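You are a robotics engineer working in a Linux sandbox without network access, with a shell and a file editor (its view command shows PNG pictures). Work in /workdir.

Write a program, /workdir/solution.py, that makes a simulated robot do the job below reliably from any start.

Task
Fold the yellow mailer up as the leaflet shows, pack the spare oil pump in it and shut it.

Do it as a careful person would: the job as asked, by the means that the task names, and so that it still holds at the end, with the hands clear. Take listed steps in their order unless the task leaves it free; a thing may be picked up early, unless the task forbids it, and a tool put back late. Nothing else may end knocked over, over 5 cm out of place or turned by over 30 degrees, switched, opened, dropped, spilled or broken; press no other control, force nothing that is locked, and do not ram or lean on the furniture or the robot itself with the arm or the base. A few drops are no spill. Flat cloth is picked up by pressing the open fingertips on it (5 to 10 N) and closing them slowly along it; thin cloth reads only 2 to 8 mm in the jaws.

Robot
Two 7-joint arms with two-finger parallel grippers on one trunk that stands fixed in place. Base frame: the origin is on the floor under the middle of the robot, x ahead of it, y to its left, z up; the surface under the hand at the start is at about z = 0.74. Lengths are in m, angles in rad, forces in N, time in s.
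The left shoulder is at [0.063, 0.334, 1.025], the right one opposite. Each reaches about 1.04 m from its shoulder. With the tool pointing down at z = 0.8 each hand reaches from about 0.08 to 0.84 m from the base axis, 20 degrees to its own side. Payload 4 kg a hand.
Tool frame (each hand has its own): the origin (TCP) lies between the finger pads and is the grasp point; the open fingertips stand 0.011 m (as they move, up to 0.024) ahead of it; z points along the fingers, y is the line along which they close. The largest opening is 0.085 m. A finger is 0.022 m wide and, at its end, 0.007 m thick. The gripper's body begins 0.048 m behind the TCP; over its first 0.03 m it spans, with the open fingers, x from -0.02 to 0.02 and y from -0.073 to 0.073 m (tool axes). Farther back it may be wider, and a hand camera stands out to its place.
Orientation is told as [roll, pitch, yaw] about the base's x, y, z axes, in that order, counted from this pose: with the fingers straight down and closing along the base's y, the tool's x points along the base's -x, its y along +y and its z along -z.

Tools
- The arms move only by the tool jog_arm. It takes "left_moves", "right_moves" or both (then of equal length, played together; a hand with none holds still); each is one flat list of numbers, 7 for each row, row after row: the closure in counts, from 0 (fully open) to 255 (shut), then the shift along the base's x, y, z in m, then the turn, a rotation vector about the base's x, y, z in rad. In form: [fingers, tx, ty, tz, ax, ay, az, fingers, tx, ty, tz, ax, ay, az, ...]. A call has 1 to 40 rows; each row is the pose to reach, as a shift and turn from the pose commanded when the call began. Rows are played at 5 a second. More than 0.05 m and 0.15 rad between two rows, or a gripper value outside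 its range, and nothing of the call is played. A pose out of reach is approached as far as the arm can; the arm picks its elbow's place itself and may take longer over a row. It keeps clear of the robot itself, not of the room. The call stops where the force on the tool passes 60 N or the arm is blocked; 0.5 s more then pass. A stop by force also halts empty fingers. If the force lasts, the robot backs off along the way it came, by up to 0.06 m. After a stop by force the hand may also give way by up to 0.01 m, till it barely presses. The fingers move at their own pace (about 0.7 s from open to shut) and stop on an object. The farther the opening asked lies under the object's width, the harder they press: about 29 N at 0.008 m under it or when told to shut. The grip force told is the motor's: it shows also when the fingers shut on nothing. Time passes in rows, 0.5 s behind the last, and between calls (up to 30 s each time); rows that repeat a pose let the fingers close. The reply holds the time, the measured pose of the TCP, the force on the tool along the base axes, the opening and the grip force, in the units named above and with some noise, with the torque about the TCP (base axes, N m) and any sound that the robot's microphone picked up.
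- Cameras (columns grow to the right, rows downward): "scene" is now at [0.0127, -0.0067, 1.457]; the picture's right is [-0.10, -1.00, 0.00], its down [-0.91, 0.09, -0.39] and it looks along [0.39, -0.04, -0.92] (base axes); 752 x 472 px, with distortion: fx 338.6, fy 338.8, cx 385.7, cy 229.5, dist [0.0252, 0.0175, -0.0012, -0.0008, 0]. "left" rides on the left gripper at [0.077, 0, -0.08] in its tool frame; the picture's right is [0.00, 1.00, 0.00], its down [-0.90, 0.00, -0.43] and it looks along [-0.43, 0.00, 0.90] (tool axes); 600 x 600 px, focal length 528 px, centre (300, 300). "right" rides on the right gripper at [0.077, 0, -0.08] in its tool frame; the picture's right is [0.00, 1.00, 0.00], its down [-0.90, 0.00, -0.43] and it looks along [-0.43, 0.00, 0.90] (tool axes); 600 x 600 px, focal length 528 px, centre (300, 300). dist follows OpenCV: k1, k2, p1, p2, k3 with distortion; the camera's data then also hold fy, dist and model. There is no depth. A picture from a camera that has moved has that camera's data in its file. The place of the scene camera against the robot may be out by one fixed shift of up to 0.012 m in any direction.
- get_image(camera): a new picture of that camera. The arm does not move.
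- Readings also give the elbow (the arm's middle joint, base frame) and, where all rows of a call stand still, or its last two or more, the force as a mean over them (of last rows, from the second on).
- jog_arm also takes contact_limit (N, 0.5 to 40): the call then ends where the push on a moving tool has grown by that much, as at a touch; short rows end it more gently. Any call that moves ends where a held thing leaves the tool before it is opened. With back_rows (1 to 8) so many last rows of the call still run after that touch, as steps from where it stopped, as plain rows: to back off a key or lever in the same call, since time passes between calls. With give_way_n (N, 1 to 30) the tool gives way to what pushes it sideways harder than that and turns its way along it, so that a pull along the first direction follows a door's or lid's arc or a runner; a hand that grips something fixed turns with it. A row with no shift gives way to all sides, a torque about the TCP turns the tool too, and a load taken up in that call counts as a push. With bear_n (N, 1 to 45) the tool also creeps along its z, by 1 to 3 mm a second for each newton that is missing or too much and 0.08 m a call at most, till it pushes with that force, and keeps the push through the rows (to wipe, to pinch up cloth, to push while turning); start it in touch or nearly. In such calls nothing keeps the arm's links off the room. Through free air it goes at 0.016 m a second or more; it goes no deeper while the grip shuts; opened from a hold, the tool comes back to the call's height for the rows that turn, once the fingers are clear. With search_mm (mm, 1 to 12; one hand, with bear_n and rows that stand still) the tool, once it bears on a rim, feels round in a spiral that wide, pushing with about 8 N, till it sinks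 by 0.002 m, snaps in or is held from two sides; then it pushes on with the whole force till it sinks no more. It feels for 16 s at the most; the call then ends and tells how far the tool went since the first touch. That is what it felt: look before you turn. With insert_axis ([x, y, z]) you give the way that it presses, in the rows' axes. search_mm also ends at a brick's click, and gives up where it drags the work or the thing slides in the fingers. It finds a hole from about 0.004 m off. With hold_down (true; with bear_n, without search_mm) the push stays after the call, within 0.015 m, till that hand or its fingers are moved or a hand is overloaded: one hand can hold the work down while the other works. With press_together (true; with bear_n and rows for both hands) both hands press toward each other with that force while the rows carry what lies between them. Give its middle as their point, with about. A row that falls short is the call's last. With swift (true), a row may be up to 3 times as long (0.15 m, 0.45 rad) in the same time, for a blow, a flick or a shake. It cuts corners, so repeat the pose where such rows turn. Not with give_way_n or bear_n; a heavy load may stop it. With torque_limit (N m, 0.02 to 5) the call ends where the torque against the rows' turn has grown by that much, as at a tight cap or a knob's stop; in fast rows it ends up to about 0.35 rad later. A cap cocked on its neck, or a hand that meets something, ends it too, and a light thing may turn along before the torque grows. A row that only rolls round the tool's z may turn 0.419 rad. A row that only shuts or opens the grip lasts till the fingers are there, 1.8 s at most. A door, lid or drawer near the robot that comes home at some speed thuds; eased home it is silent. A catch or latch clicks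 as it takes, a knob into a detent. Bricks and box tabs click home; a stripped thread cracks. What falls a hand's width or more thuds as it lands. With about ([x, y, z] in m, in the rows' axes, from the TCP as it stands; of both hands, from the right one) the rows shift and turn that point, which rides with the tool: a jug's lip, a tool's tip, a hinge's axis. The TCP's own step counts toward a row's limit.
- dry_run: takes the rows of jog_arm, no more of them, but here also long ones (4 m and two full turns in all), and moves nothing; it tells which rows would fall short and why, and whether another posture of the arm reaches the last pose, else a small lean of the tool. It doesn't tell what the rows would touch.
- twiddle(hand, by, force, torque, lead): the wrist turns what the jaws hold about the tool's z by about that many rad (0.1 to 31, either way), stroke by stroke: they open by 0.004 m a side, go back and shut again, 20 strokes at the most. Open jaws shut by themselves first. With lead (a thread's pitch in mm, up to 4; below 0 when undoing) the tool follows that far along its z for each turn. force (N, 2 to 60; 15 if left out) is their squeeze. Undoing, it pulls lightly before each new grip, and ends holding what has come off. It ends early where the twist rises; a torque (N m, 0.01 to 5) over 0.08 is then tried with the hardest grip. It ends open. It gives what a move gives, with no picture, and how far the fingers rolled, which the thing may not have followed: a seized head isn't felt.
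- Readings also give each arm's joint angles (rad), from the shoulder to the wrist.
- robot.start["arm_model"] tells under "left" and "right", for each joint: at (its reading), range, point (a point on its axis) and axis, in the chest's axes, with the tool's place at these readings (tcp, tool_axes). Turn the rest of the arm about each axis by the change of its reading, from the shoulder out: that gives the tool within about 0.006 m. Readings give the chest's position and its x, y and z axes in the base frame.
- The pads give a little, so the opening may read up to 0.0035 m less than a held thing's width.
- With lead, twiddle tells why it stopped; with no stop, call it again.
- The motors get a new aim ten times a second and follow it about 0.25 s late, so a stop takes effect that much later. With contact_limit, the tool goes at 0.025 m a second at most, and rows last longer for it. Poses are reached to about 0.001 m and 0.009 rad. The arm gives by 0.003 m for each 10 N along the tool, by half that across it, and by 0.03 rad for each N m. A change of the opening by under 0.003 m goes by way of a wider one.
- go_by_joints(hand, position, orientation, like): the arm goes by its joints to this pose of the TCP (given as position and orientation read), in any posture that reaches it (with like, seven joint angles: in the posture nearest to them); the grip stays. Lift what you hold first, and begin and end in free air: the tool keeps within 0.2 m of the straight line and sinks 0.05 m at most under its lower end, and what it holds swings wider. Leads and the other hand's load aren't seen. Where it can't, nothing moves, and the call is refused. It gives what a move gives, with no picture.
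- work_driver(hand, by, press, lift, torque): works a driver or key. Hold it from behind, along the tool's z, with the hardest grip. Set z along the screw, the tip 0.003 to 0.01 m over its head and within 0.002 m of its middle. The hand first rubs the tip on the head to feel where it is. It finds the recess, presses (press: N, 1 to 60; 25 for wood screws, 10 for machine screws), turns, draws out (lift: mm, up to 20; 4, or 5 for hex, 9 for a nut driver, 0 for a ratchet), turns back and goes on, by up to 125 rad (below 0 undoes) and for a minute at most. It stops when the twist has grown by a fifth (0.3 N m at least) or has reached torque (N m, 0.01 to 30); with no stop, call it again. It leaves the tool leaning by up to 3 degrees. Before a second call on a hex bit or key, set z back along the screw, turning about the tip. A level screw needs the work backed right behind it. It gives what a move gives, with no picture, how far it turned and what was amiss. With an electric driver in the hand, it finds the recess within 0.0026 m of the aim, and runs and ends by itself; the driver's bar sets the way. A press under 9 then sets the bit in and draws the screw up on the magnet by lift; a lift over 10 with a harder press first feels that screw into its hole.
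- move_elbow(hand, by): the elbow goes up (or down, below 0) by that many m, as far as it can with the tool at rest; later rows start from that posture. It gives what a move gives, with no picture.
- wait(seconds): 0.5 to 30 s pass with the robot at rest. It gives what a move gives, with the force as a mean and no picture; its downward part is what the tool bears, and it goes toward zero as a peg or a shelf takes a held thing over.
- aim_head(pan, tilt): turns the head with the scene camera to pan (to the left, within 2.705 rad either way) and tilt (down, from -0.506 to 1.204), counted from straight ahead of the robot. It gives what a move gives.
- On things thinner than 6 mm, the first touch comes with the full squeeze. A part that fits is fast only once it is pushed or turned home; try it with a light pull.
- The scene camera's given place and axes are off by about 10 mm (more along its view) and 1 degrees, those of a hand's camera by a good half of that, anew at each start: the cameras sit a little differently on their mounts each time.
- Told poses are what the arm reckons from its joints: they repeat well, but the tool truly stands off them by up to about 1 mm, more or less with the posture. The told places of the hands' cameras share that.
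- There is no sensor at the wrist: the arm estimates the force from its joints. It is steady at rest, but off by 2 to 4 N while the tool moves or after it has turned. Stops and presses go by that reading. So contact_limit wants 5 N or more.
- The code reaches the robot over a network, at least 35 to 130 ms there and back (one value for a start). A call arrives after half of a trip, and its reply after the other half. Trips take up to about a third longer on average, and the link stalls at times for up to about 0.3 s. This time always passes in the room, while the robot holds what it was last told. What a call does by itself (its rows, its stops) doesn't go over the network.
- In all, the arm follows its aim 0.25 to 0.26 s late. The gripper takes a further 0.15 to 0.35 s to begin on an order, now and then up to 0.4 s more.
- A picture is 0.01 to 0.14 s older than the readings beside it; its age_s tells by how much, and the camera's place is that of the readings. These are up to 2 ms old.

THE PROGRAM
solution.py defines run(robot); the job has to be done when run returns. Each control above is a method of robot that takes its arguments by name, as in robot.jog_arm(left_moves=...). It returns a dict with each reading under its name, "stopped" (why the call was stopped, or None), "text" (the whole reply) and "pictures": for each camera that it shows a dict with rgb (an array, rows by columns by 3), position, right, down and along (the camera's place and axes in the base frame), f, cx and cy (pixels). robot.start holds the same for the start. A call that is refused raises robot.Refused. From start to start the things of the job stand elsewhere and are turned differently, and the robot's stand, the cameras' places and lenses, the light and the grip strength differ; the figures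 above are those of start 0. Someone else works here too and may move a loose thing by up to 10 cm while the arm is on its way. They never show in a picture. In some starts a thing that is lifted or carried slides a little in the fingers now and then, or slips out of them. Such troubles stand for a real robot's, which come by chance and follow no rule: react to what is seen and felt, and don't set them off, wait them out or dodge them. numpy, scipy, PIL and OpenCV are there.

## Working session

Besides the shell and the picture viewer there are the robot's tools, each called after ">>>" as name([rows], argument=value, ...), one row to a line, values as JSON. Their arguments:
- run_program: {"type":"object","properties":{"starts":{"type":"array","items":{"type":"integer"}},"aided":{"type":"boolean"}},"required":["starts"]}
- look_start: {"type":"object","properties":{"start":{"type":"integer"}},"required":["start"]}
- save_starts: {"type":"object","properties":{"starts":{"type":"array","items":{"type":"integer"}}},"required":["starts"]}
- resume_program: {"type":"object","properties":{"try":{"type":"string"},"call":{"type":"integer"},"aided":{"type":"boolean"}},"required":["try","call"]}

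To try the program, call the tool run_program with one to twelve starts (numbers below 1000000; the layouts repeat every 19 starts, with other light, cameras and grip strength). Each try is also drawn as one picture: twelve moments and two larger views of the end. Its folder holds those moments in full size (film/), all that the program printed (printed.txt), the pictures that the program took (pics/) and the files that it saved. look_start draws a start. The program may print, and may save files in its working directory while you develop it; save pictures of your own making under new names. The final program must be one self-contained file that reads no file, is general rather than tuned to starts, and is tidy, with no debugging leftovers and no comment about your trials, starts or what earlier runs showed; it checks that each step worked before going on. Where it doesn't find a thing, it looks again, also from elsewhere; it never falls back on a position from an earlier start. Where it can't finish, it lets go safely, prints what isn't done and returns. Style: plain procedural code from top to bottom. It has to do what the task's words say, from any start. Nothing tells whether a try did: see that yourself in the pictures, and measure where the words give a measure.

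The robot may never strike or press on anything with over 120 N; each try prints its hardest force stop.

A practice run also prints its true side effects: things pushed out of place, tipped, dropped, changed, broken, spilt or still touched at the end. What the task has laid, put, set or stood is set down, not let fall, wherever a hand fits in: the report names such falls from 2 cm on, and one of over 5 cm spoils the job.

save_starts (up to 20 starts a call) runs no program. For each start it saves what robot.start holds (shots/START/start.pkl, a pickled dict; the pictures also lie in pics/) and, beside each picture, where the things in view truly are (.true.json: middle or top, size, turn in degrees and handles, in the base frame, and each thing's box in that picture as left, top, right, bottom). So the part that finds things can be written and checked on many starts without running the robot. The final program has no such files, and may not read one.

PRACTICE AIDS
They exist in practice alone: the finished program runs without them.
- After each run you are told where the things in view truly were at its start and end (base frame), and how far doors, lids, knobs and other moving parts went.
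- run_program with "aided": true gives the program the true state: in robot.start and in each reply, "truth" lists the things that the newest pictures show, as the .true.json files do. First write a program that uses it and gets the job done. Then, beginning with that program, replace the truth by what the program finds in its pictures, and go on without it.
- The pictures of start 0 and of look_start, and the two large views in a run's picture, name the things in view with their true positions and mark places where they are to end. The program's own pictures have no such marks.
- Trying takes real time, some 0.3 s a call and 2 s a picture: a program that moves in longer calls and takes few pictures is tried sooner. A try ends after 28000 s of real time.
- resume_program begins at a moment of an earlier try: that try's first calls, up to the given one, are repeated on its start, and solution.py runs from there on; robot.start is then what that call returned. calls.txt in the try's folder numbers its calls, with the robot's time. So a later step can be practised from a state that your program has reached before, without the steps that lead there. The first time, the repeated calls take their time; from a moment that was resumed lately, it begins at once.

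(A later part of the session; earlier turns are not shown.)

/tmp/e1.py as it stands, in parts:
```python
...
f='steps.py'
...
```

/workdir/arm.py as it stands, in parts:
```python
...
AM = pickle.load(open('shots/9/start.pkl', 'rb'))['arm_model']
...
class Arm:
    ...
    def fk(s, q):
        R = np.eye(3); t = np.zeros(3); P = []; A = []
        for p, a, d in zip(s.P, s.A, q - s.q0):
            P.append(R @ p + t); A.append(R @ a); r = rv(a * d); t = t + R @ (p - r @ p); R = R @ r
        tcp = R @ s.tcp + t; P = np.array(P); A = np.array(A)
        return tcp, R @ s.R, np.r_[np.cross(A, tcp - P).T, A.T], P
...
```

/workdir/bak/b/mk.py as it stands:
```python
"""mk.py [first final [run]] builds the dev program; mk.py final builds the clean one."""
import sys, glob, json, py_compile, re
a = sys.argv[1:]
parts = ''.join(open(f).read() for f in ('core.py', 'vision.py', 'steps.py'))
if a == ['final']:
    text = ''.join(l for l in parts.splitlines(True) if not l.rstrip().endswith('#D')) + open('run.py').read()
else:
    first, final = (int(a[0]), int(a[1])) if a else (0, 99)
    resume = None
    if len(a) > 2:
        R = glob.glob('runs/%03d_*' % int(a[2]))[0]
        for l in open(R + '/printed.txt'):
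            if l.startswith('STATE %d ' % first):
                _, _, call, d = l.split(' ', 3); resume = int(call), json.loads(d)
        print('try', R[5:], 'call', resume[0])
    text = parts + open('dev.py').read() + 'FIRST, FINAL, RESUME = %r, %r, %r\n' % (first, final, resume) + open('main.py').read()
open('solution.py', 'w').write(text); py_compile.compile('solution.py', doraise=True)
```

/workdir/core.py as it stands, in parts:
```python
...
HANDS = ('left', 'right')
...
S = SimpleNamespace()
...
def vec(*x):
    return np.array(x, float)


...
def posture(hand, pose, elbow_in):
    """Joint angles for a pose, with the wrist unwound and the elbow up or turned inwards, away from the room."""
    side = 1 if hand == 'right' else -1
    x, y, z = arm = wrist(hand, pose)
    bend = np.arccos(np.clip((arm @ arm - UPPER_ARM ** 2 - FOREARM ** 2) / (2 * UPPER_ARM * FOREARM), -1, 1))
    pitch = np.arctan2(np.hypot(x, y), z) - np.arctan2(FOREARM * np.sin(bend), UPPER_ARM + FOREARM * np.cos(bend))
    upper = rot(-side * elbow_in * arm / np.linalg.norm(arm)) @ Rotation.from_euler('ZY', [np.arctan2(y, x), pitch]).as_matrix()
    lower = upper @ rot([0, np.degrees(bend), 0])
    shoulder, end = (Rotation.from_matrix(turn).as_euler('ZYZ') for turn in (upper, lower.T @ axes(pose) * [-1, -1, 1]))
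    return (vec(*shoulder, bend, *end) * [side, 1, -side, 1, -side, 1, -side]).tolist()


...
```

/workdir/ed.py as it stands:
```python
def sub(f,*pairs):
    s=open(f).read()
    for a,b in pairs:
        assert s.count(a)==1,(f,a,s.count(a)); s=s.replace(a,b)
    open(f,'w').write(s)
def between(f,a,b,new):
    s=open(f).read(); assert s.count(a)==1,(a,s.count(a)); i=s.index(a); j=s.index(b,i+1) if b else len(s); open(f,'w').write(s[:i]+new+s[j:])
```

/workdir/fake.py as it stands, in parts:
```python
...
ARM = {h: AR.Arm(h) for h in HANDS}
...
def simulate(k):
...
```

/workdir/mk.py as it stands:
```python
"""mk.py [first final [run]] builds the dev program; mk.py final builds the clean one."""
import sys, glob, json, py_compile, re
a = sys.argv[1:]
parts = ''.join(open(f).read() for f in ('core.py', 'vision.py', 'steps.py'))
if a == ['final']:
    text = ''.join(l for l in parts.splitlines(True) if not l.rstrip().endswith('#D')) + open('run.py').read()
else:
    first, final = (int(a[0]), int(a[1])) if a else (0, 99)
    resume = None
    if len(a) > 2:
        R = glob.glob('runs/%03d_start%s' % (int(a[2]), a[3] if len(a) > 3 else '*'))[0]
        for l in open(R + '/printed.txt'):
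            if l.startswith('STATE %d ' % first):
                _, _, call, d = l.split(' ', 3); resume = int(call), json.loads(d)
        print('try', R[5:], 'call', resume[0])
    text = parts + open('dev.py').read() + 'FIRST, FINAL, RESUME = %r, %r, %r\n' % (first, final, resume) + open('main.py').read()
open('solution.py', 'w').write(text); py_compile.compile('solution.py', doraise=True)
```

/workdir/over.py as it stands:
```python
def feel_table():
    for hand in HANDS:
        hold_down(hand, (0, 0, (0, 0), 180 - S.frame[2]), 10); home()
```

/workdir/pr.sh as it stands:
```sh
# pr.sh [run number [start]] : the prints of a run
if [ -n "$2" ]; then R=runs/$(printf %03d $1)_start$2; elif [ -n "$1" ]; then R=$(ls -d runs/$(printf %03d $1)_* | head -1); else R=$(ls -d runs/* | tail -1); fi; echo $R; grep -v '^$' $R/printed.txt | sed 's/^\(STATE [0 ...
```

```bash
cd /workdir && cat > /tmp/tr.py <<'EOF'
import sys
sys.argv=sys.argv[:]
src=open('fake.py').read().split("if __name__ == '__main__':")[0]
exec(src); exec(open('over.py').read())
K=int(sys.argv[1]); STS=sys.argv[2].split(','); HH=sys.argv[3]
for name in ('jog_arm','go_by_joints'):
    def wrapf(f,name=name):
        def g(s,*a,**k):
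            q0={h:s.q[h].copy() for h in HANDS}
            r=f(s,*a,**k)
            if s.stage in STS:
                for h in HANDS:
                    if h[0] in HH and np.abs(q0[h]-s.q[h]).max()>1e-3:
                        p,R,_,P=ARM[h].fk(s.q[h]); print(s.stage,name[:4],h[0],np.round(s.q[h],2),'tcp',np.round(p*1000).astype(int),'E',np.round(P[3]*1000).astype(int),np.round(S.pose[h][3:6]).astype(int))
            return r
        return g
    setattr(Fake,name,wrapf(getattr(Fake,name)))
simulate(K)
EOF
PYTHONPATH=. python3 /tmp/tr.py 9 'wing right,wing left' lr; python3 -c "
import arm; print(arm.AM['right']['range'])"; sh pr.sh 46 | grep -v '^STATE\|^ fit' | head -60
```

```text
[[-3.05433, 3.05433], [-2.19911, 2.19911], [-3.05433, 3.05433], [0.03491, 2.53073], [-3.05433, 3.05433], [-2.04204, 2.04204], [-3.05433, 3.05433]]
runs/046_start0
== fold the right side #182 t=464
 square #195 t=491 bw=87 fw=88 lbe=88 lfe=86 lid=2 rbe=88 rfe=88 tf=14 | d [-0.3, 1.4, -0.3] | L [6, -7, 30] R [-1, 0, -1]
 flick #201 t=500 liw=39 lwt=11 | d [-0.0, 1.9, 0.1] | L [7, -14, 32] R [-1, 10, 6] r gap 53.5 f 6
 rest #202 t=503 liw=15 lwt=-0 | d [-0.0, 1.9, 0.1] | L [6, -7, 31] R [-3, 0, 0]
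 arc #204 t=510 lbe=90 lfe=90 liw=31 low=90 lwt=11 | d [-0.3, 1.9, 0.1] | L [6, -7, 30] R [-2, 3, 0] r gap 30.0 f 1
 top #208 t=524 lwt=81 | d [-0.5, 2.0, -0.1] | L [6, -6, 31] R [-2, -1, 3]
 roof #209 t=527 lbe=88 lfe=86 liw=17 low=51 lwt=42 | d [-0.5, 2.0, -0.1] | L [6, -6, 31] R [-2, -1, -2]
 gather #215 t=535 fw=87 lbe=90 lfe=90 liw=28 low=90 lwt=74 | d [-0.8, 2.0, -0.1] | L [5, -6, 30] R [-1, 2, 1] r gap 46.1 f 2
 low #219 t=543 liw=62 lwt=98 | d [-0.9, -0.8, -1.1] | L [0, -4, 3] R [-3, 0, 2]
 pinched #220 t=550 bw=87 liw=109 lwt=71 | d [0.6, 1.2, -0.1] | L [0, -4, 3] R [-1, -2, 3] r gap 9.1 f 11
 TEXT #221 [('heard', 'click, click')]
 pressed #221 t=553 liw=100 lwt=80 | d [0.1, 0.2, -0.1] | L [0, -4, 3] R [2, 3, 16] r gap 9.1 f 28
 seat 51.6 #225 t=560 liw=88 low=90 lwt=93 lid=1 | d [0.1, 4.5, -1.1] | L [0, -4, 3] R [0, -1, 16]
 end #229 t=567 low=90 lwt=92 | d [1.1, 7.0, -1.1] | L [0, -3, 2] R [-2, -2, -1]
folds {'right outer': 90}
== fold the left side #230 t=567
 flick #242 t=586 riw=40 rwt=11 | d [-0.7, -0.7, -0.1] | L [1, -13, 9] R [3, 11, 27] l gap 53.3 f 5
 rest #243 t=588 riw=16 rwt=-0 | d [-0.7, -0.9, -0.1] | L [-1, -3, 3] R [0, 5, 25]
 arc #245 t=596 rbe=90 rfe=90 riw=30 row=90 rwt=10 | d [-0.9, -0.9, 0.1] | L [-2, -7, 4] R [2, 3, 25] l gap 30.0 f 1
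 top #249 t=609 riw=32 rwt=84 | d [-1.2, -0.9, 0.1] | L [1, -5, 6] R [0, 3, 24]
 roof #250 t=613 rbe=88 rfe=88 riw=18 row=51 rwt=42 | d [-1.2, -0.9, -0.0] | L [-1, -4, 3] R [2, 3, 24]
 gather #256 t=622 rbe=89 rfe=89 riw=28 row=89 rwt=74 | d [-1.2, -1.2, 0.1] | L [0, -5, 4] R [2, 3, 25] l gap 46.1 f 1
 low #260 t=631 riw=61 rwt=98 | d [0.2, 0.9, 0.0] | L [1, -4, 5] R [0, 0, 0] l gap 27.1 f 1
 pinched #261 t=638 riw=109 rwt=72 | d [0.7, 0.1, 0.0] | L [0, -3, 5] R [-2, 0, -1] l gap 9.1 f 10
 TEXT #262 [('heard', 'click, click')]
 pressed #262 t=640 riw=100 rwt=80 | d [0.2, 0.4, 0.1] | L [1, -2, 19] R [-2, 0, -1] l gap 9.1 f 28
 seat 51.0 #266 t=648 riw=86 rwt=94 | d [0.3, -4.9, 1.0] | L [5, -3, 25] R [0, 1, 0]
 end #270 t=655 rwt=93 | d [0.8, -5.6, 1.1] | L [0, -4, 3] R [-2, 1, 0]
folds {'left outer': 89}
== pack the pump #271 t=655
pump [ 460. -188. 359.] [ 450. -188. 1.] ([454, -190, 757], -179.0, 0)
 STOPPED #281 stopped in row 6 (right hand): the force on the tool changed by as much as was asked; the commanded pose now lies on the row's line, as far along as the too
 TEXT #281 [('stopped in row 6 (right hand)', "the force on the tool changed by as much as was asked; the commanded pose now lies on the row's line, as far along as the t
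 down #281 t=674 | d [1.0, 1.2, 0.4] | L [1, -5, 3] R [-1, 0, -3] r gap 34.1 f 28
[-0. 0. -0.3 -0.1 -0.2 0.2 0.1] stopped in row 6 (right hand): the force on the tool changed by as much as was asked; the commanded pose now lies on the row's line, as fa
 end #285 t=686 | d [1.0, 1.2, 0.4] | L [0, -3, 3] R [-2, 0, -1]
pump ends [[ -1. -54. 0.]
 [ -0. 56. 0.]] ([454, 131, 760], 90.0, 0) [455. 133. 270.]
== fold the right wing #289 t=700
 grip #294 t=709 tf=12 | d [0.5, 1.1, 0.2] | L [0, -2, 3] R [1, 1, -2] l gap 3.1 f 24
 158 #296 t=717 llw=157 lid=-1 tf=14 | d [-2.0, 1.1, 0.1] | L [0, -4, 4] R [-3, 4, -2] l gap 2.9 f 24
 end #303 t=740 llw=94 | d [-1.7, 1.3, 0.1] | L [1, -3, 4] R [0, 0, -3]
folds {'right wing': 88}
== fold the left wing #304 t=740
 grip #309 t=750 lid=1 tf=13 | d [0.8, 1.1, 0.1] | L [0, -4, 4] R [-1, 2, 0] r gap 2.9 f 24
 158 #311 t=758 rlw=153 | d [1.8, 0.8, 0.1] | L [0, -6, 3] R [-1, 3, -2] r gap 2.9 f 24
 end #318 t=782 lid=2 rlw=92 tf=12 | d [1.8, 0.6, 0.3] | L [1, -4, 3] R [-1, -1, -2]
folds {'left wing': 87}
== fold the tuck flap #319 t=782
 122 #324 t=795 lid=0 tf=118 | d [0.2, 1.4, 0.2] | L [0, -4, 4] R [-3, 1, 1]
 end #328 t=809 tf=70 | d [0.1, 1.3, 0.2] | L [1, -4, 2] R [-1, 1, -2]
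folds {'tuck': 73}
== shut the lid #329 t=809
 136 #336 t=829 bw=91 lid=41 | d [-3.6, 0.2, -0.8] | L [2, -2, 4] R [-3, 3, -2]
 (140, 83, -7) #338 t=832 lid=45 tf=85 | d [-3.1, 0.2, -1.2] | L [0, -3, 5] R [-4, 3, 0]
 (146, 73, -11) #339 t=833 lid=51 tf=97 | d [-3.1, 0.5, -1.0] | L [0, -2, 5] R [-2, 3, -2] l gap 52.1 f 2
 (153, 66, -14) #340 t=835 lid=58 tf=104 | d [-3.1, 0.2, -1.0] | L [-1, -2, 7] R [-1, 2, -1] l gap 52.3 f 2
 (160, 61, -16) #341 t=836 lid=65 tf=105 | d [-1.6, 0.2, -1.0] | L [-2, -2, 6] R [-1, 3, 0] l gap 52.8 f 3
 (165, 59, -16) #342 t=837 lid=70 tf=103 | d [0.9, 0.2, -0.5] | L [-2, -2, 6] R [-1, 3, 1] l gap 52.3 f 2Traceback (most recent call last):
  File "/tmp/tr.py", line 4, in <module>
    exec(src); exec(open('over.py').read())
    ~~~~^^^^^
  File "<string>", line 3, in <module>
  File "<string>", line 4, in <module>
ModuleNotFoundError: No module named 'cv2'
```

```bash
cd /workdir && cp /tmp/tr.py tr.py && python3 tr.py 9 'wing right,wing left' lr; grep -n "RESUME\|^#\|^ *1[0-9] " runs/046_start0/calls.txt | head -3; sed -n 286,320p runs/046_start0/calls.txt | cut -c1-200
```

```text
wing right go_b l [-0.05  0.24  0.01  1.73 -0.52  1.4  -1.41] tcp [ 404  197 1047] E [ 161  341 1433] [  0   0 180]
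wing right jog_ l [ 0.05  0.34 -0.06  1.96 -0.61  1.04 -1.35] tcp [387 138 947] E [ 202  328 1421] [  9  30 272]
wing right jog_ l [ 0.04  0.33 -0.05  1.95 -0.6   1.06 -1.36] tcp [388 142 953] E [ 198  329 1423] [  9  30 272]
wing right go_b r [-2.71  0.07  3.22  2.25 -0.67  0.71  0.11] tcp [ 317  -75 1002] E [  26 -326 1445] [  0   0 180]
wing right jog_ r [-2.71 -0.73  3.2   1.59 -0.74  1.15  0.05] tcp [413  38 882] E [ 307 -198 1340] [-10 -30 180]
wing right jog_ r [-2.82 -0.26  3.32  1.84 -0.65  1.1   0.17] tcp [ 415  -81 1004] E [ 160 -277 1431] [ 22 -30 180]
wing right jog_ l [ 0.05  0.34 -0.06  1.95 -0.61  1.05 -1.35] tcp [387 140 951] E [ 199  329 1422] [  9  30 272]
wing right jog_ l [-0.03  0.25 -0.01  1.78 -0.53  1.33 -1.4 ] tcp [ 401  185 1028] E [ 166  339 1432] [  9  30 272]
wing right jog_ l [ 0.04  0.22 -0.01  1.77 -0.44  1.29 -1.51] tcp [ 401  185 1028] E [ 152  332 1436] [  9  30 272]
wing right jog_ r [-2.75 -0.26  3.32  1.8  -0.55  1.09  0.04] tcp [ 415  -81 1004] E [ 154 -271 1431] [  2 -30 180]
wing right go_b l [-0.13  0.18  0.01  1.71 -0.    1.25  0.14] tcp [ 430  380 1030] E [ 134  345 1439] [  7  24 272]
wing right go_b r [ 0.34  0.22  0.01  1.66 -0.    1.26 -0.33] tcp [ 430 -200 1030] E [ 149 -304 1435] [  2 -25 180]
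wing left go_b r [ 0.43  0.33  0.    1.61 -0.59  1.19 -1.82] tcp [ 404    3 1047] E [ 186 -278 1423] [  0   0 180]
wing left jog_ r [ 0.53  0.47 -0.05  1.74 -0.67  0.88 -1.76] tcp [387  62 947] E [ 228 -238 1400] [  9 -30  88]
wing left jog_ r [ 0.52  0.46 -0.05  1.74 -0.66  0.9  -1.77] tcp [388  58 953] E [ 225 -242 1402] [  9 -30  88]
wing left go_b l [ 2.66  0.07  3.21  2.25 -0.58  1.17  0.84] tcp [ 317  275 1002] E [  41  300 1445] [  0   0 180]
wing left jog_ l [ 3.1  -0.64  3.11  1.77 -0.52  1.21  0.32] tcp [413 162 882] E [ 313  322 1361] [-10  30 180]
wing left jog_ l [ 2.83 -0.27  3.18  1.83 -0.5   1.32  0.55] tcp [ 415  281 1004] E [ 172  347 1431] [ 22  30 180]
wing left jog_ r [ 0.52  0.47 -0.05  1.74 -0.67  0.89 -1.76] tcp [387  60 951] E [ 226 -240 1401] [  9 -30  88]
wing left jog_ r [ 0.45  0.35 -0.01  1.64 -0.6   1.13 -1.81] tcp [ 401   15 1028] E [ 192 -272 1420] [  9 -30  88]
wing left jog_ l [ 2.89 -0.23  3.18  1.83 -0.43  1.27  0.46] tcp [ 415  281 1004] E [ 159  337 1434] [  2  30 180]
wing left jog_ r [ 0.53  0.35  0.02  1.59 -0.48  1.15 -1.95] tcp [ 401   15 1028] E [ 186 -261 1420] [  9 -30  88]
wing left go_b l [-0.13  0.18  0.01  1.71 -0.    1.25  0.14] tcp [ 430  380 1030] E [ 134  345 1439] [  2  25 180]
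wing left go_b r [ 0.34  0.22  0.01  1.66 -0.    1.26 -0.33] tcp [ 430 -200 1030] E [ 149 -304 1435] [  7 -24  88]
10:10 33.9 s get_image
11:11 34.6 s get_image
12:12 34.8 s get_image
286 692.7 s go_by_joints
287 692.8 s get_image
288 693.8 s jog_arm
289 700.2 s go_by_joints
290 704.7 s go_by_joints
291 704.8 s get_image
292 705.0 s get_image
293 707.5 s jog_arm
294 708.9 s jog_arm
295 711.5 s go_by_joints
296 717.1 s jog_arm
297 724.7 s wait
298 728.3 s jog_arm
299 729.5 s jog_arm
300 731.0 s jog_arm
301 733.2 s jog_arm
302 738.0 s go_by_joints
303 740.2 s go_by_joints
304 740.3 s get_image
305 745.6 s go_by_joints
306 745.6 s get_image
307 745.8 s get_image
308 748.4 s jog_arm
309 749.8 s jog_arm
310 752.5 s go_by_joints
311 758.1 s jog_arm
312 765.7 s wait
313 769.3 s jog_arm
314 771.0 s jog_arm
315 772.3 s jog_arm
316 774.3 s jog_arm
317 776.6 s go_by_joints
318 781.7 s go_by_joints
319 781.8 s get_image
320 785.0 s go_by_joints
```

```bash
cd /workdir && python3 - <<'EOF'
from ed import *
sub('core.py',("""    return (vec(*shoulder, bend, *end)""","""    if abs(shoulder[2]) > np.pi / 2:
        shoulder = shoulder * [1, -1, 1] - np.pi * np.sign(shoulder) * [1, 0, 1]
    return (vec(*shoulder, bend, *end)"""))
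EOF
python3 tr.py 9 'wing right,wing left,ears right,side right' lr; python3 fake.py
```

```text
ears right go_b l [ 0.37  0.39  0.    1.51 -0.18  1.29 -0.31] tcp [ 453  123 1008] E [ 210  278 1415] [  0   0 180]
ears right jog_ l [ 0.34  0.74 -0.04  1.82 -0.24  0.64 -0.17] tcp [453 123 766] E [ 331  241 1334] [  6   8 180]
ears right go_b r [ 0.4   0.46  0.79  2.31 -1.11  1.27  1.18] tcp [ 355 -169  918] E [ 237 -263 1401] [  0   0 180]
ears right jog_ r [ 0.52  0.72  0.56  2.37 -1.57  1.14  1.4 ] tcp [355 -77 826] E [ 306 -196 1340] [  0 -45 180]
ears right jog_ r [ 0.74  0.99  0.55  1.62 -1.17  1.26  0.41] tcp [423  28 770] E [ 327  -97 1252] [  0 -45 180]
ears right jog_ r [ 0.7   0.86  0.67  1.62 -0.99  1.36  0.37] tcp [447 -49 837] E [ 310 -130 1298] [ 22 -30 180]
ears right jog_ r [ 0.7   0.79  0.69  1.67 -1.14  1.09  0.53] tcp [535 -53 844] E [ 297 -140 1317] [ 20 -25 180]
ears right jog_ r [ 0.92  0.82  0.55  1.97 -1.65  0.67  0.89] tcp [470  28 772] E [ 253  -88 1310] [  0 -27 180]
ears right jog_ r [ 0.78  0.69  0.68  1.91 -1.2   0.95  0.64] tcp [472 -51 841] E [ 258 -144 1347] [-10 -27 180]
ears right jog_ l [ 0.34  0.69 -0.03  1.81 -0.23  0.7  -0.19] tcp [453 123 791] E [ 315  245 1348] [  6   8 180]
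ears right jog_ l [ 0.37  0.39  0.    1.53 -0.18  1.27 -0.31] tcp [ 453  123 1000] E [ 212  277 1414] [  6   8 180]
ears right jog_ r [ 0.93  0.45  0.85  1.68 -0.83  1.2   0.19] tcp [ 472  -51 1000] E [ 177 -185 1402] [ -1 -27 180]
ears right go_b l [-0.13  0.18  0.01  1.71 -0.    1.25  0.14] tcp [ 430  380 1030] E [ 134  345 1439] [  6   8 180]
ears right go_b r [ 0.34  0.22  0.01  1.66 -0.    1.26 -0.33] tcp [ 430 -200 1030] E [ 149 -304 1435] [ -1 -25 180]
side right go_b l [ 0.37  0.39  0.    1.51 -0.18  1.29 -0.31] tcp [ 453  123 1008] E [ 210  278 1415] [  0   0 180]
side right jog_ l [ 0.34  0.74 -0.04  1.82 -0.24  0.64 -0.17] tcp [453 123 766] E [ 331  241 1334] [  6   8 180]
side right go_b r [ 0.92  0.15  0.    1.9  -0.11  0.71 -0.84] tcp [ 320   47 1010] E [ 102 -283 1441] [  0   0 180]
side right jog_ r [ 0.75  0.32 -0.02  1.85 -0.21  0.61 -0.61] tcp [394  47 960] E [ 160 -244 1424] [-10 -20 180]
side right jog_ r [ 0.41  1.06 -0.04  1.04 -0.45  1.26 -0.24] tcp [538  37 803] E [ 398 -190 1232] [-10 -20 180]
side right jog_ r [ 0.42  1.01 -0.04  1.14 -0.46  1.2  -0.23] tcp [517  37 803] E [ 389 -191 1248] [ 20 -20 180]
side right jog_ r [ 0.44  0.89 -0.    0.91 -0.41  1.51 -0.39] tcp [538  37 940] E [ 357 -194 1290] [ 20 -20 180]
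side right go_b r [ 1.    0.45  0.73  1.68 -0.44  1.13 -0.14] tcp [445 -86 963] E [ 166 -178 1403] [ 18 -18 180]
side right jog_ r [ 0.88  0.67  0.57  1.87 -0.67  0.76  0.09] tcp [445 -86 813] E [ 232 -130 1352] [  0  -6 180]
side right jog_ r [ 0.83  0.77  0.49  1.9  -0.77  0.64  0.18] tcp [445 -86 761] E [ 264 -118 1326] [  0  -6 180]
side right jog_ l [ 0.35  0.75 -0.04  1.81 -0.24  0.64 -0.18] tcp [454 118 766] E [ 330  237 1334] [  6   8 180]
side right jog_ r [ 0.93  0.72  0.57  1.82 -0.69  0.76  0.03] tcp [445 -54 802] E [ 232 -109 1340] [  0  -6 180]
side right jog_ l [ 0.34  0.74 -0.04  1.82 -0.24  0.64 -0.17] tcp [454 123 766] E [ 331  241 1334] [  6   8 180]
side right jog_ r [ 0.86  0.69  0.55  1.89 -0.7   0.72  0.13] tcp [445 -92 798] E [ 242 -129 1346] [  0  -6 180]
side right jog_ r [ 0.41  0.72  0.21  2.03 -1.15  0.62  0.78] tcp [445 -95 773] E [ 317 -225 1341] [  0  -6 180]
side right jog_ r [ 0.77  0.62  0.32  1.8  -0.92  0.73  0.18] tcp [445  38 856] E [ 242 -163 1366] [  0 -25 180]
side right jog_ r [ 0.62  0.59  0.3   1.93 -0.96  0.72  0.39] tcp [445 -33 844] E [ 256 -198 1373] [  0 -25 180]
side right jog_ r [ 0.32  0.73  0.22  1.97 -1.17  0.84  0.83] tcp [451 -81 803] E [ 330 -246 1337] [  0 -25 180]
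side right jog_ r [ 0.49  0.69  0.21  1.89 -1.15  0.82  0.59] tcp [451  -3 834] E [ 300 -209 1349] [  4 -35 180]
side right jog_ r [ 1.04  0.86  0.59  1.45 -0.55  1.06 -0.31] tcp [451  33 814] E [ 227  -56 1297] [  4 -35 180]
side right jog_ r [ 0.58  0.65  0.32  1.86 -0.93  0.82  0.38] tcp [451 -39 833] E [ 277 -194 1359] [  4   0 180]
side right jog_ r [ 0.53  0.64  0.32  1.9  -0.93  0.82  0.44] tcp [450 -66 832] E [ 281 -207 1362] [  4 -25 180]
side right jog_ r [ 0.58  0.66  0.31  1.87 -0.94  0.8   0.4 ] tcp [450 -41 827] E [ 281 -193 1356] [  4 -25 180]
side right jog_ r [ 0.61  0.68  0.3   1.85 -0.96  0.79  0.37] tcp [450 -21 822] E [ 282 -182 1351] [  4 -25 180]
side right jog_ r [ 0.64  0.71  0.29  1.82 -0.98  0.77  0.35] tcp [450  -1 812] E [ 285 -170 1342] [  4 -25 180]
side right jog_ r [ 0.66  0.75  0.27  1.8  -1.    0.74  0.34] tcp [450  15 800] E [ 290 -159 1333] [  4 -25 180]
side right jog_ r [ 0.67  0.75  0.28  1.79 -0.99  0.75  0.32] tcp [450  21 802] E [ 288 -156 1333] [  4 -25 180]
side right jog_ l [ 0.34  0.69 -0.03  1.81 -0.23  0.7  -0.19] tcp [453 123 791] E [ 315  245 1348] [  6   8 180]
side right jog_ l [ 0.25  0.36  0.01  1.61 -0.17  1.25 -0.17] tcp [454 183 991] E [ 205  299 1419] [  6   8 180]
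side right jog_ r [ 0.95  0.84  0.5   1.6  -0.7   0.88 -0.11] tcp [450  26 786] E [ 249  -78 1304] [  4 -25 180]
side right jog_ r [ 1.03  0.92  0.58  1.5  -0.61  0.97 -0.25] tcp [451  24 772] E [ 238  -45 1279] [  4  -8 180]
side right jog_ r [ 1.02  0.91  0.58  1.53 -0.61  0.95 -0.23] tcp [451  15 772] E [ 239  -49 1282] [  4   0 180]
side right jog_ r [ 1.02  0.92  0.57  1.53 -0.62  0.93 -0.22] tcp [451  14 760] E [ 243  -46 1276] [  4   0 180]
side right jog_ r [ 1.02  0.91  0.58  1.53 -0.61  0.95 -0.23] tcp [451  14 772] E [ 239  -49 1282] [  4   0 180]
side right jog_ r [ 1.05  0.79  0.64  1.47 -0.53  1.12 -0.29] tcp [451  14 852] E [ 215  -72 1319] [  4   0 180]
side right jog_ r [ 1.05  0.79  0.63  1.47 -0.53  1.12 -0.3 ] tcp [451  17 849] E [ 216  -70 1317] [  4   0 180]
side right jog_ r [ 1.04  0.85  0.6   1.5  -0.57  1.03 -0.27] tcp [451  17 809] E [ 227  -58 1300] [  4   0 180]
side right jog_ r [ 1.06  0.76  0.65  1.44 -0.51  1.17 -0.31] tcp [451  17 874] E [ 209  -78 1327] [  4   0 180]
side right jog_ l [ 0.25  0.35  0.01  1.59 -0.17  1.27 -0.18] tcp [ 454  183 1000] E [ 203  300 1420] [  6   8 180]
side right jog_ r [ 1.06  0.64  0.7   1.22 -0.43  1.48 -0.4 ] tcp [ 451   17 1000] E [ 190 -111 1360] [  4   0 180]
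side right go_b l [-0.13  0.18  0.01  1.71 -0.    1.25  0.14] tcp [ 430  380 1030] E [ 134  345 1439] [  6   8 180]
side right go_b r [ 0.34  0.22  0.01  1.66 -0.    1.26 -0.33] tcp [ 430 -200 1030] E [ 149 -304 1435] [  4   0 180]
wing right go_b l [-0.05  0.24  0.01  1.73 -0.52  1.4  -1.41] tcp [ 404  197 1047] E [ 161  341 1433] [  0   0 180]
wing right jog_ l [ 0.05  0.34 -0.06  1.96 -0.61  1.04 -1.35] tcp [387 138 947] E [ 202  328 1421] [  9  30 272]
wing right jog_ l [ 0.04  0.33 -0.05  1.95 -0.6   1.06 -1.36] tcp [388 142 953] E [ 198  329 1423] [  9  30 272]
wing right go_b r [ 0.47 -0.07  0.02  2.25 -0.65  0.66  0.01] tcp [ 317  -75 1002] E [  36 -348 1445] [  0   0 180]
wing right jog_ r [ 0.47  0.72  0.05  1.59 -0.76  1.12  0.02] tcp [413  38 882] E [ 312 -209 1340] [-10 -30 180]
wing right jog_ r [ 0.37  0.26  0.15  1.85 -0.65  1.06  0.11] tcp [ 415  -81 1004] E [ 164 -296 1431] [ 22 -30 180]
wing right jog_ l [ 0.05  0.34 -0.06  1.95 -0.61  1.05 -1.35] tcp [387 140 951] E [ 199  329 1422] [  9  30 272]
wing right jog_ l [-0.03  0.25 -0.01  1.78 -0.53  1.33 -1.4 ] tcp [ 401  185 1028] E [ 166  339 1432] [  9  30 272]
wing right jog_ l [ 0.04  0.22 -0.01  1.77 -0.44  1.29 -1.51] tcp [ 401  185 1028] E [ 152  332 1436] [  9  30 272]
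wing right jog_ r [ 0.44  0.25  0.16  1.81 -0.54  1.06 -0.02] tcp [ 415  -81 1004] E [ 159 -290 1432] [  2 -30 180]
wing right go_b l [-0.13  0.18  0.01  1.71 -0.    1.25  0.14] tcp [ 430  380 1030] E [ 134  345 1439] [  7  24 272]
wing right go_b r [ 0.34  0.22  0.01  1.66 -0.    1.26 -0.33] tcp [ 430 -200 1030] E [ 149 -304 1435] [  2 -25 180]
wing left go_b r [ 0.43  0.33  0.    1.61 -0.59  1.19 -1.82] tcp [ 404    3 1047] E [ 186 -278 1423] [  0   0 180]
wing left jog_ r [ 0.53  0.47 -0.05  1.74 -0.67  0.88 -1.76] tcp [387  62 947] E [ 228 -238 1400] [  9 -30  88]
wing left jog_ r [ 0.52  0.46 -0.05  1.74 -0.66  0.9  -1.77] tcp [388  58 953] E [ 225 -242 1402] [  9 -30  88]
wing left go_b l [-0.44 -0.07  0.01  2.25 -0.61  1.13  0.77] tcp [ 317  275 1002] E [  30  322 1445] [  0   0 180]
wing left jog_ l [ 0.02  0.65 -0.03  1.76 -0.55  1.19  0.29] tcp [413 162 882] E [ 313  331 1361] [-10  30 180]
wing left jog_ l [-0.25  0.27  0.04  1.83 -0.52  1.29  0.5 ] tcp [ 415  281 1004] E [ 167  363 1431] [ 22  30 180]
wing left jog_ r [ 0.52  0.47 -0.05  1.74 -0.67  0.89 -1.76] tcp [387  60 951] E [ 226 -240 1401] [  9 -30  88]
wing left jog_ r [ 0.45  0.35 -0.01  1.64 -0.6   1.13 -1.81] tcp [ 401   15 1028] E [ 192 -272 1420] [  9 -30  88]
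wing left jog_ l [-0.19  0.23  0.04  1.83 -0.45  1.25  0.41] tcp [ 415  281 1004] E [ 155  354 1434] [  2  30 180]
wing left jog_ r [ 0.53  0.35  0.02  1.59 -0.48  1.15 -1.95] tcp [ 401   15 1028] E [ 186 -261 1420] [  9 -30  88]
wing left go_b l [-0.13  0.18  0.01  1.71 -0.    1.25  0.14] tcp [ 430  380 1030] E [ 134  345 1439] [  2  25 180]
wing left go_b r [ 0.34  0.22  0.01  1.66 -0.    1.26 -0.33] tcp [ 430 -200 1030] E [ 149 -304 1435] [  7 -24  88]
wing left | L j4 | fold_wing  0:3 5:3 7:3 9:3 10:3 11:3 12:3 18:3
side right | R far | square_ends  1:25 3:25 4:19 14:25 16:25
set | L elbz | set_back_wall  4:111
find | L j1357 | home  5:15 17:13
set | R leaf | hold_down  9:30 18:32
find | R cab | home  16:43
```

```bash
cd /workdir && python3 mk.py
```

```text
(no output)
```

>>> run_program(starts=[4,9,15,16], aided=true)

```text
start 4: the program ran to its end; ended at 892 s after 363 calls; force stops 0; side effects: none; picture: runs/049_start4/film.png
truly, at the start (base frame, m): yellow mailer middle [0.61, 0.159, 0.741], turned -25.0 degrees; spare oil pump middle [0.545, -0.043, 0.757], turned 34.0 degrees; yellow mailer inside top [0.612, 0.163, 0.743], turned -25.0 degrees; yellow mailer left inner wall middle [0.45, 0.235, 0.741], turned to 0.0 degrees (shut 90.0, open 0.0); yellow mailer left wall top middle [0.478, 0.222, 0.741], turned to 0.0 degrees (shut 90.0, open 0.0); yellow mailer left outer wall middle [0.506, 0.209, 0.741], turned to -0.0 degrees (shut 90.0, open 0.0); yellow mailer left back ear middle [0.547, 0.281, 0.741], turned to 0.0 degrees (shut 90.0, open 0.0); yellow mailer left front ear middle [0.476, 0.132, 0.741], turned to -0.0 degrees (shut 90.0, open 0.0); yellow mailer left lid wing middle [0.595, 0.352, 0.741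], turned to 0.0 degrees (shut 90.0, open 0.0); yellow mailer back wall middle [0.647, 0.235, 0.741], turned to -0.0 degrees (shut 90.0, open 0.0); yellow mailer front wall middle [0.574, 0.083, 0.741], turned to 0.0 degrees (shut 90.0, open 0.0); yellow mailer lid middle [0.682, 0.309, 0.741], turned to -0.0 degrees (shut 90.0, open 0.0); yellow mailer right front ear middle [0.674, 0.037, 0.741], turned to -0.0 degrees (shut 90.0, open 0.0); yellow mailer tuck flap middle [0.716, 0.38, 0.741], turned to -0.0 degrees (shut 90.0, open 0.0); yellow mailer right back ear middle [0.745, 0.186, 0.741], turned to 0.0 degrees (shut 90.0, open 0.0); yellow mailer right outer wall middle [0.715, 0.109, 0.741], turned to -0.0 degrees (shut 90.0, open 0.0)
truly, at the end (base frame, m): yellow mailer middle [0.457, 0.155, 0.741], turned 86.0 degrees; spare oil pump middle [0.458, 0.163, 0.76], turned 86.0 degrees; yellow mailer inside top [0.453, 0.155, 0.743], turned 86.0 degrees; yellow mailer right wall top middle [0.463, 0.24, 0.796], turned to 92.3 degrees (shut 90.0, open 0.0); yellow mailer right outer wall middle [0.463, 0.243, 0.769], turned to 89.5 degrees (shut 90.0, open 0.0); yellow mailer right lid wing middle [0.462, 0.231, 0.774], turned to 93.4 degrees (shut 90.0, open 0.0); yellow mailer right inner wall middle [0.463, 0.236, 0.769], turned to 87.0 degrees (shut 90.0, open 0.0); yellow mailer lid middle [0.457, 0.155, 0.794], turned to 91.1 degrees (shut 90.0, open 0.0); yellow mailer back wall middle [0.402, 0.159, 0.769], turned to 91.4 degrees (shut 90.0, open 0.0); yellow mailer tuck flap middle [0.511, 0.151, 0.768], turned to 88.4 degrees (shut 90.0, open 0.0); yellow mailer front wall middle [0.515, 0.151, 0.769], turned to 87.3 degrees (shut 90.0, open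 0.0); yellow mailer left wall top middle [0.452, 0.07, 0.796], turned to 92.1 degrees (shut 90.0, open 0.0); yellow mailer left outer wall middle [0.451, 0.067, 0.769], turned to 89.5 degrees (shut 90.0, open 0.0); yellow mailer left front ear middle [0.485, 0.068, 0.769], turned to 89.5 degrees (shut 90.0, open 0.0); yellow mailer left back ear middle [0.421, 0.072, 0.767], turned to 89.5 degrees (shut 90.0, open 0.0); yellow mailer left inner wall middle [0.452, 0.074, 0.769], turned to 87.1 degrees (shut 90.0, open 0.0)
truly, parts that move: yellow mailer left inner wall turns from 90 (shut) to 0 (open) degrees: 0 at the start, 0 to 108.3 on the way, 87.1 at the end; yellow mailer left wall top turns from 90 (shut) to 0 (open) degrees: 0 at the start, -0.1 to 98.6 on the way, 92.1 at the end; yellow mailer left outer wall turns from 90 (shut) to 0 (open) degrees: -0 at the start, -0.1 to 90.5 on the way, 89.5 at the end; yellow mailer left back ear turns from 90 (shut) to 0 (open) degrees: 0 at the start, -27.8 to 152.5 on the way, 89.5 at the end; yellow mailer left front ear turns from 90 (shut) to 0 (open) degrees: -0 at the start, -31.4 to 148.8 on the way, 89.5 at the end; yellow mailer left lid wing turns from 90 (shut) to 0 (open) degrees: 0 at the start, 0 to 159.3 on the way, 94.3 at the end; yellow mailer back wall turns from 90 (shut) to 0 (open) degrees: -0 at the start, -0.1 to 148.1 on the way, 91.4 at the end; yellow mailer front wall turns from 90 (shut) to 0 (open) degrees: 0 at the start, 0 to 147.7 on the way, 87.3 at the end

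start 9: the program ran to its end; ended at 885 s after 374 calls; force stops 0; side effects: none; picture: runs/049_start9/film.png
truly, at the start (base frame, m): yellow mailer middle [0.408, 0.146, 0.741], turned -54.0 degrees; spare oil pump middle [0.353, -0.083, 0.757], turned 8.0 degrees; yellow mailer inside top [0.411, 0.149, 0.743], turned -54.0 degrees; yellow mailer right inner wall middle [0.512, 0.003, 0.741], turned to 0.0 degrees (shut 90.0, open 0.0); yellow mailer right wall top middle [0.495, 0.028, 0.741], turned to 0.0 degrees (shut 90.0, open 0.0); yellow mailer left lid wing middle [0.487, 0.324, 0.741], turned to 0.0 degrees (shut 90.0, open 0.0); yellow mailer right outer wall middle [0.476, 0.053, 0.741], turned to -0.0 degrees (shut 90.0, open 0.0); yellow mailer right front ear middle [0.406, 0.009, 0.741], turned to -0.0 degrees (shut 90.0, open 0.0); yellow mailer left back ear middle [0.41, 0.284, 0.741], turned to 0.0 degrees (shut 90.0, open 0.0); yellow mailer right back ear middle [0.54, 0.106, 0.741], turned to 0.0 degrees (shut 90.0, open 0.0); yellow mailer lid middle [0.543, 0.244, 0.741], turned to -0.0 degrees (shut 90.0, open 0.0); yellow mailer tuck flap middle [0.606, 0.291, 0.741], turned to -0.0 degrees (shut 90.0, open 0.0); yellow mailer back wall middle [0.476, 0.196, 0.741], turned to -0.0 degrees (shut 90.0, open 0.0); yellow mailer left inner wall middle [0.304, 0.29, 0.741], turned to 0.0 degrees (shut 90.0, open 0.0); yellow mailer left wall top middle [0.322, 0.265, 0.741], turned to 0.0 degrees (shut 90.0, open 0.0); yellow mailer left outer wall middle [0.34, 0.24, 0.741], turned to -0.0 degrees (shut 90.0, open 0.0)
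truly, at the end (base frame, m): yellow mailer middle [0.446, 0.106, 0.741], turned 91.0 degrees; spare oil pump middle [0.448, 0.1, 0.76], turned -89.0 degrees; yellow mailer inside top [0.442, 0.105, 0.743], turned 91.0 degrees; yellow mailer right wall top middle [0.444, 0.191, 0.796], turned to 92.3 degrees (shut 90.0, open 0.0); yellow mailer right outer wall middle [0.444, 0.194, 0.769], turned to 89.5 degrees (shut 90.0, open 0.0); yellow mailer left wall top middle [0.448, 0.02, 0.796], turned to 92.1 degrees (shut 90.0, open 0.0); yellow mailer right lid wing middle [0.444, 0.182, 0.774], turned to 92.0 degrees (shut 90.0, open 0.0); yellow mailer right inner wall middle [0.444, 0.187, 0.769], turned to 86.9 degrees (shut 90.0, open 0.0); yellow mailer left outer wall middle [0.448, 0.017, 0.769], turned to 89.5 degrees (shut 90.0, open 0.0); yellow mailer left back ear middle [0.417, 0.02, 0.767], turned to 89.5 degrees (shut 90.0, open 0.0); yellow mailer left lid wing middle [0.448, 0.029, 0.774], turned to 90.7 degrees (shut 90.0, open 0.0); yellow mailer left inner wall middle [0.448, 0.024, 0.769], turned to 87.1 degrees (shut 90.0, open 0.0); yellow mailer left front ear middle [0.481, 0.021, 0.769], turned to 89.5 degrees (shut 90.0, open 0.0); yellow mailer lid middle [0.446, 0.106, 0.794], turned to 91.1 degrees (shut 90.0, open 0.0); yellow mailer back wall middle [0.39, 0.104, 0.769], turned to 91.4 degrees (shut 90.0, open 0.0); yellow mailer tuck flap middle [0.5, 0.107, 0.768], turned to 88.4 degrees (shut 90.0, open 0.0)
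truly, parts that move: yellow mailer right inner wall turns from 90 (shut) to 0 (open) degrees: 0 at the start, 0 to 109.2 on the way, 86.9 at the end; yellow mailer right wall top turns from 90 (shut) to 0 (open) degrees: 0 at the start, -0.8 to 98.1 on the way, 92.3 at the end; yellow mailer left lid wing turns from 90 (shut) to 0 (open) degrees: 0 at the start, 0 to 153.6 on the way, 90.7 at the end; yellow mailer right outer wall turns from 90 (shut) to 0 (open) degrees: -0 at the start, -0.1 to 90.5 on the way, 89.5 at the end; yellow mailer right front ear turns from 90 (shut) to 0 (open) degrees: -0 at the start, -31.9 to 149 on the way, 89.5 at the end; yellow mailer left back ear turns from 90 (shut) to 0 (open) degrees: 0 at the start, -28.6 to 151.8 on the way, 89.5 at the end; yellow mailer right back ear turns from 90 (shut) to 0 (open) degrees: 0 at the start, -28.6 to 149.5 on the way, 89.5 at the end; yellow mailer lid turns from 90 (shut) to 0 (open) degrees: -0 at the start, -0.4 to 91.1 on the way, 91.1 at the end

start 15: the program ran to its end; ended at 921 s after 377 calls; force stops 0; side effects: none; picture: runs/049_start15/film.png
truly, at the start (base frame, m): yellow mailer middle [0.502, 0.141, 0.741], turned -147.0 degrees; spare oil pump middle [0.402, -0.05, 0.757], turned 71.0 degrees; yellow mailer inside top [0.504, 0.138, 0.743], turned -147.0 degrees; yellow mailer right lid wing middle [0.511, -0.052, 0.741], turned to 0.0 degrees (shut 90.0, open 0.0); yellow mailer tuck flap middle [0.635, -0.065, 0.741], turned to -0.0 degrees (shut 90.0, open 0.0); yellow mailer lid middle [0.592, 0.001, 0.741], turned to -0.0 degrees (shut 90.0, open 0.0); yellow mailer right back ear middle [0.454, 0.012, 0.741], turned to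 0.0 degrees (shut 90.0, open 0.0); yellow mailer front wall middle [0.457, 0.212, 0.741], turned to 0.0 degrees (shut 90.0, open 0.0); yellow mailer left front ear middle [0.549, 0.27, 0.741], turned to -0.0 degrees (shut 90.0, open 0.0); yellow mailer back wall middle [0.547, 0.07, 0.741], turned to -0.0 degrees (shut 90.0, open 0.0); yellow mailer left outer wall middle [0.599, 0.204, 0.741], turned to -0.0 degrees (shut 90.0, open 0.0); yellow mailer right front ear middle [0.365, 0.151, 0.741], turned to -0.0 degrees (shut 90.0, open 0.0); yellow mailer left wall top middle [0.625, 0.221, 0.741], turned to 0.0 degrees (shut 90.0, open 0.0); yellow mailer left lid wing middle [0.674, 0.053, 0.741], turned to 0.0 degrees (shut 90.0, open 0.0); yellow mailer right outer wall middle [0.404, 0.078, 0.741], turned to -0.0 degrees (shut 90.0, open 0.0); yellow mailer right wall top middle [0.378, 0.062, 0.741], turned to 0.0 degrees (shut 90.0, open 0.0)
truly, at the end (base frame, m): yellow mailer middle [0.457, 0.114, 0.741], turned 90.0 degrees; spare oil pump middle [0.456, 0.108, 0.76], turned -90.0 degrees; yellow mailer inside top [0.453, 0.114, 0.743], turned 90.0 degrees; yellow mailer right lid wing middle [0.413, 0.19, 0.854], turned to 91.2 degrees (shut 90.0, open 0.0); yellow mailer tuck flap middle [0.393, 0.114, 0.929], turned to 13.8 degrees (shut 90.0, open 0.0); yellow mailer left lid wing middle [0.413, 0.039, 0.854], turned to 95.2 degrees (shut 90.0, open 0.0); yellow mailer lid middle [0.393, 0.114, 0.851], turned to -0.5 degrees (shut 90.0, open 0.0); yellow mailer left wall top middle [0.457, 0.028, 0.796], turned to 92.5 degrees (shut 90.0, open 0.0); yellow mailer left outer wall middle [0.457, 0.025, 0.769], turned to 89.5 degrees (shut 90.0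, open 0.0); yellow mailer left back ear middle [0.423, 0.029, 0.769], turned to 89.5 degrees (shut 90.0, open 0.0); yellow mailer left inner wall middle [0.457, 0.032, 0.769], turned to 86.7 degrees (shut 90.0, open 0.0); yellow mailer left front ear middle [0.49, 0.029, 0.769], turned to 89.5 degrees (shut 90.0, open 0.0); yellow mailer back wall middle [0.399, 0.114, 0.769], turned to 86.4 degrees (shut 90.0, open 0.0); yellow mailer front wall middle [0.515, 0.114, 0.769], turned to 87.0 degrees (shut 90.0, open 0.0)
truly, parts that move: yellow mailer right lid wing turns from 90 (shut) to 0 (open) degrees: 0 at the start, 0 to 154.2 on the way, 91.2 at the end; yellow mailer tuck flap turns from 90 (shut) to 0 (open) degrees: -0 at the start, -6.3 to 66.8 on the way, 13.8 at the end; yellow mailer lid turns from 90 (shut) to 0 (open) degrees: -0 at the start, -1.8 to 4.1 on the way, -0.5 at the end; yellow mailer right back ear turns from 90 (shut) to 0 (open) degrees: 0 at the start, -26 to 148 on the way, 89.5 at the end; yellow mailer front wall turns from 90 (shut) to 0 (open) degrees: 0 at the start, 0 to 146.8 on the way, 87 at the end; yellow mailer left front ear turns from 90 (shut) to 0 (open) degrees: -0 at the start, -27.9 to 149.1 on the way, 89.5 at the end; yellow mailer back wall turns from 90 (shut) to 0 (open) degrees: -0 at the start, -0.1 to 147.1 on the way, 86.4 at the end; yellow mailer left outer wall turns from 90 (shut) to 0 (open) degrees: -0 at the start, -0.1 to 90.5 on the way, 89.5 at the end

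start 16: the program ran to its end; ended at 967 s after 400 calls; force stops 0; side effects: none; picture: runs/049_start16/film.png
truly, at the start (base frame, m): yellow mailer middle [0.501, 0.317, 0.741], turned 122.0 degrees; spare oil pump middle [0.628, -0.062, 0.757], turned 169.0 degrees; yellow mailer inside top [0.497, 0.315, 0.743], turned 122.0 degrees; yellow mailer right outer wall middle [0.44, 0.416, 0.741], turned to -0.0 degrees (shut 90.0, open 0.0); yellow mailer right wall top middle [0.424, 0.442, 0.741], turned to 0.0 degrees (shut 90.0, open 0.0); yellow mailer right front ear middle [0.514, 0.454, 0.741], turned to -0.0 degrees (shut 90.0, open 0.0); yellow mailer right inner wall middle [0.408, 0.468, 0.741], turned to 0.0 degrees (shut 90.0, open 0.0); yellow mailer right back ear middle [0.373, 0.367, 0.741], turned to 0.0 degrees (shut 90.0, open 0.0); yellow mailer front wall middle [0.572, 0.361, 0.741], turned to 0.0 degrees (shut 90.0, open 0.0); yellow mailer back wall middle [0.429, 0.273, 0.741], turned to -0.0 degrees (shut 90.0, open 0.0); yellow mailer right lid wing middle [0.307, 0.312, 0.741], turned to 0.0 degrees (shut 90.0, open 0.0); yellow mailer left front ear middle [0.628, 0.267, 0.741], turned to -0.0 degrees (shut 90.0, open 0.0); yellow mailer lid middle [0.359, 0.23, 0.741], turned to -0.0 degrees (shut 90.0, open 0.0); yellow mailer left outer wall middle [0.561, 0.218, 0.741], turned to -0.0 degrees (shut 90.0, open 0.0); yellow mailer left back ear middle [0.487, 0.18, 0.741], turned to 0.0 degrees (shut 90.0, open 0.0); yellow mailer left wall top middle [0.577, 0.192, 0.741], turned to 0.0 degrees (shut 90.0, open 0.0)
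truly, at the end (base frame, m): yellow mailer middle [0.454, 0.152, 0.741], turned 90.0 degrees; spare oil pump middle [0.454, 0.15, 0.76], turned 90.0 degrees; yellow mailer inside top [0.45, 0.152, 0.743], turned 90.0 degrees; yellow mailer right lid wing middle [0.41, 0.229, 0.853], turned to 91.7 degrees (shut 90.0, open 0.0); yellow mailer tuck flap middle [0.392, 0.152, 0.929], turned to 13.3 degrees (shut 90.0, open 0.0); yellow mailer lid middle [0.391, 0.152, 0.851], turned to 1.4 degrees (shut 90.0, open 0.0); yellow mailer left lid wing middle [0.411, 0.076, 0.853], turned to 93.4 degrees (shut 90.0, open 0.0); yellow mailer back wall middle [0.395, 0.152, 0.769], turned to 85.9 degrees (shut 90.0, open 0.0); yellow mailer left wall top middle [0.454, 0.067, 0.796], turned to 92.6 degrees (shut 90.0, open 0.0); yellow mailer front wall middle [0.511, 0.152, 0.769], turned to 86.9 degrees (shut 90.0, open 0.0); yellow mailer left outer wall middle [0.454, 0.064, 0.769], turned to 89.5 degrees (shut 90.0, open 0.0); yellow mailer left back ear middle [0.42, 0.067, 0.769], turned to 89.4 degrees (shut 90.0, open 0.0); yellow mailer left inner wall middle [0.454, 0.071, 0.769], turned to 86.7 degrees (shut 90.0, open 0.0); yellow mailer left front ear middle [0.487, 0.067, 0.769], turned to 89.5 degrees (shut 90.0, open 0.0)
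truly, parts that move: yellow mailer right outer wall turns from 90 (shut) to 0 (open) degrees: -0 at the start, -0.1 to 90.5 on the way, 89.5 at the end; yellow mailer right wall top turns from 90 (shut) to 0 (open) degrees: 0 at the start, -0.8 to 97.7 on the way, 92.6 at the end; yellow mailer right front ear turns from 90 (shut) to 0 (open) degrees: -0 at the start, -27.9 to 149.4 on the way, 89.5 at the end; yellow mailer right inner wall turns from 90 (shut) to 0 (open) degrees: 0 at the start, -0.1 to 109.1 on the way, 86.6 at the end; yellow mailer right back ear turns from 90 (shut) to 0 (open) degrees: 0 at the start, -24.6 to 149 on the way, 89.4 at the end; yellow mailer front wall turns from 90 (shut) to 0 (open) degrees: 0 at the start, 0 to 146.7 on the way, 86.9 at the end; yellow mailer back wall turns from 90 (shut) to 0 (open) degrees: -0 at the start, -0.1 to 146.7 on the way, 85.9 at the end; yellow mailer right lid wing turns from 90 (shut) to 0 (open) degrees: 0 at the start, 0 to 155.2 on the way, 91.7 at the end
```

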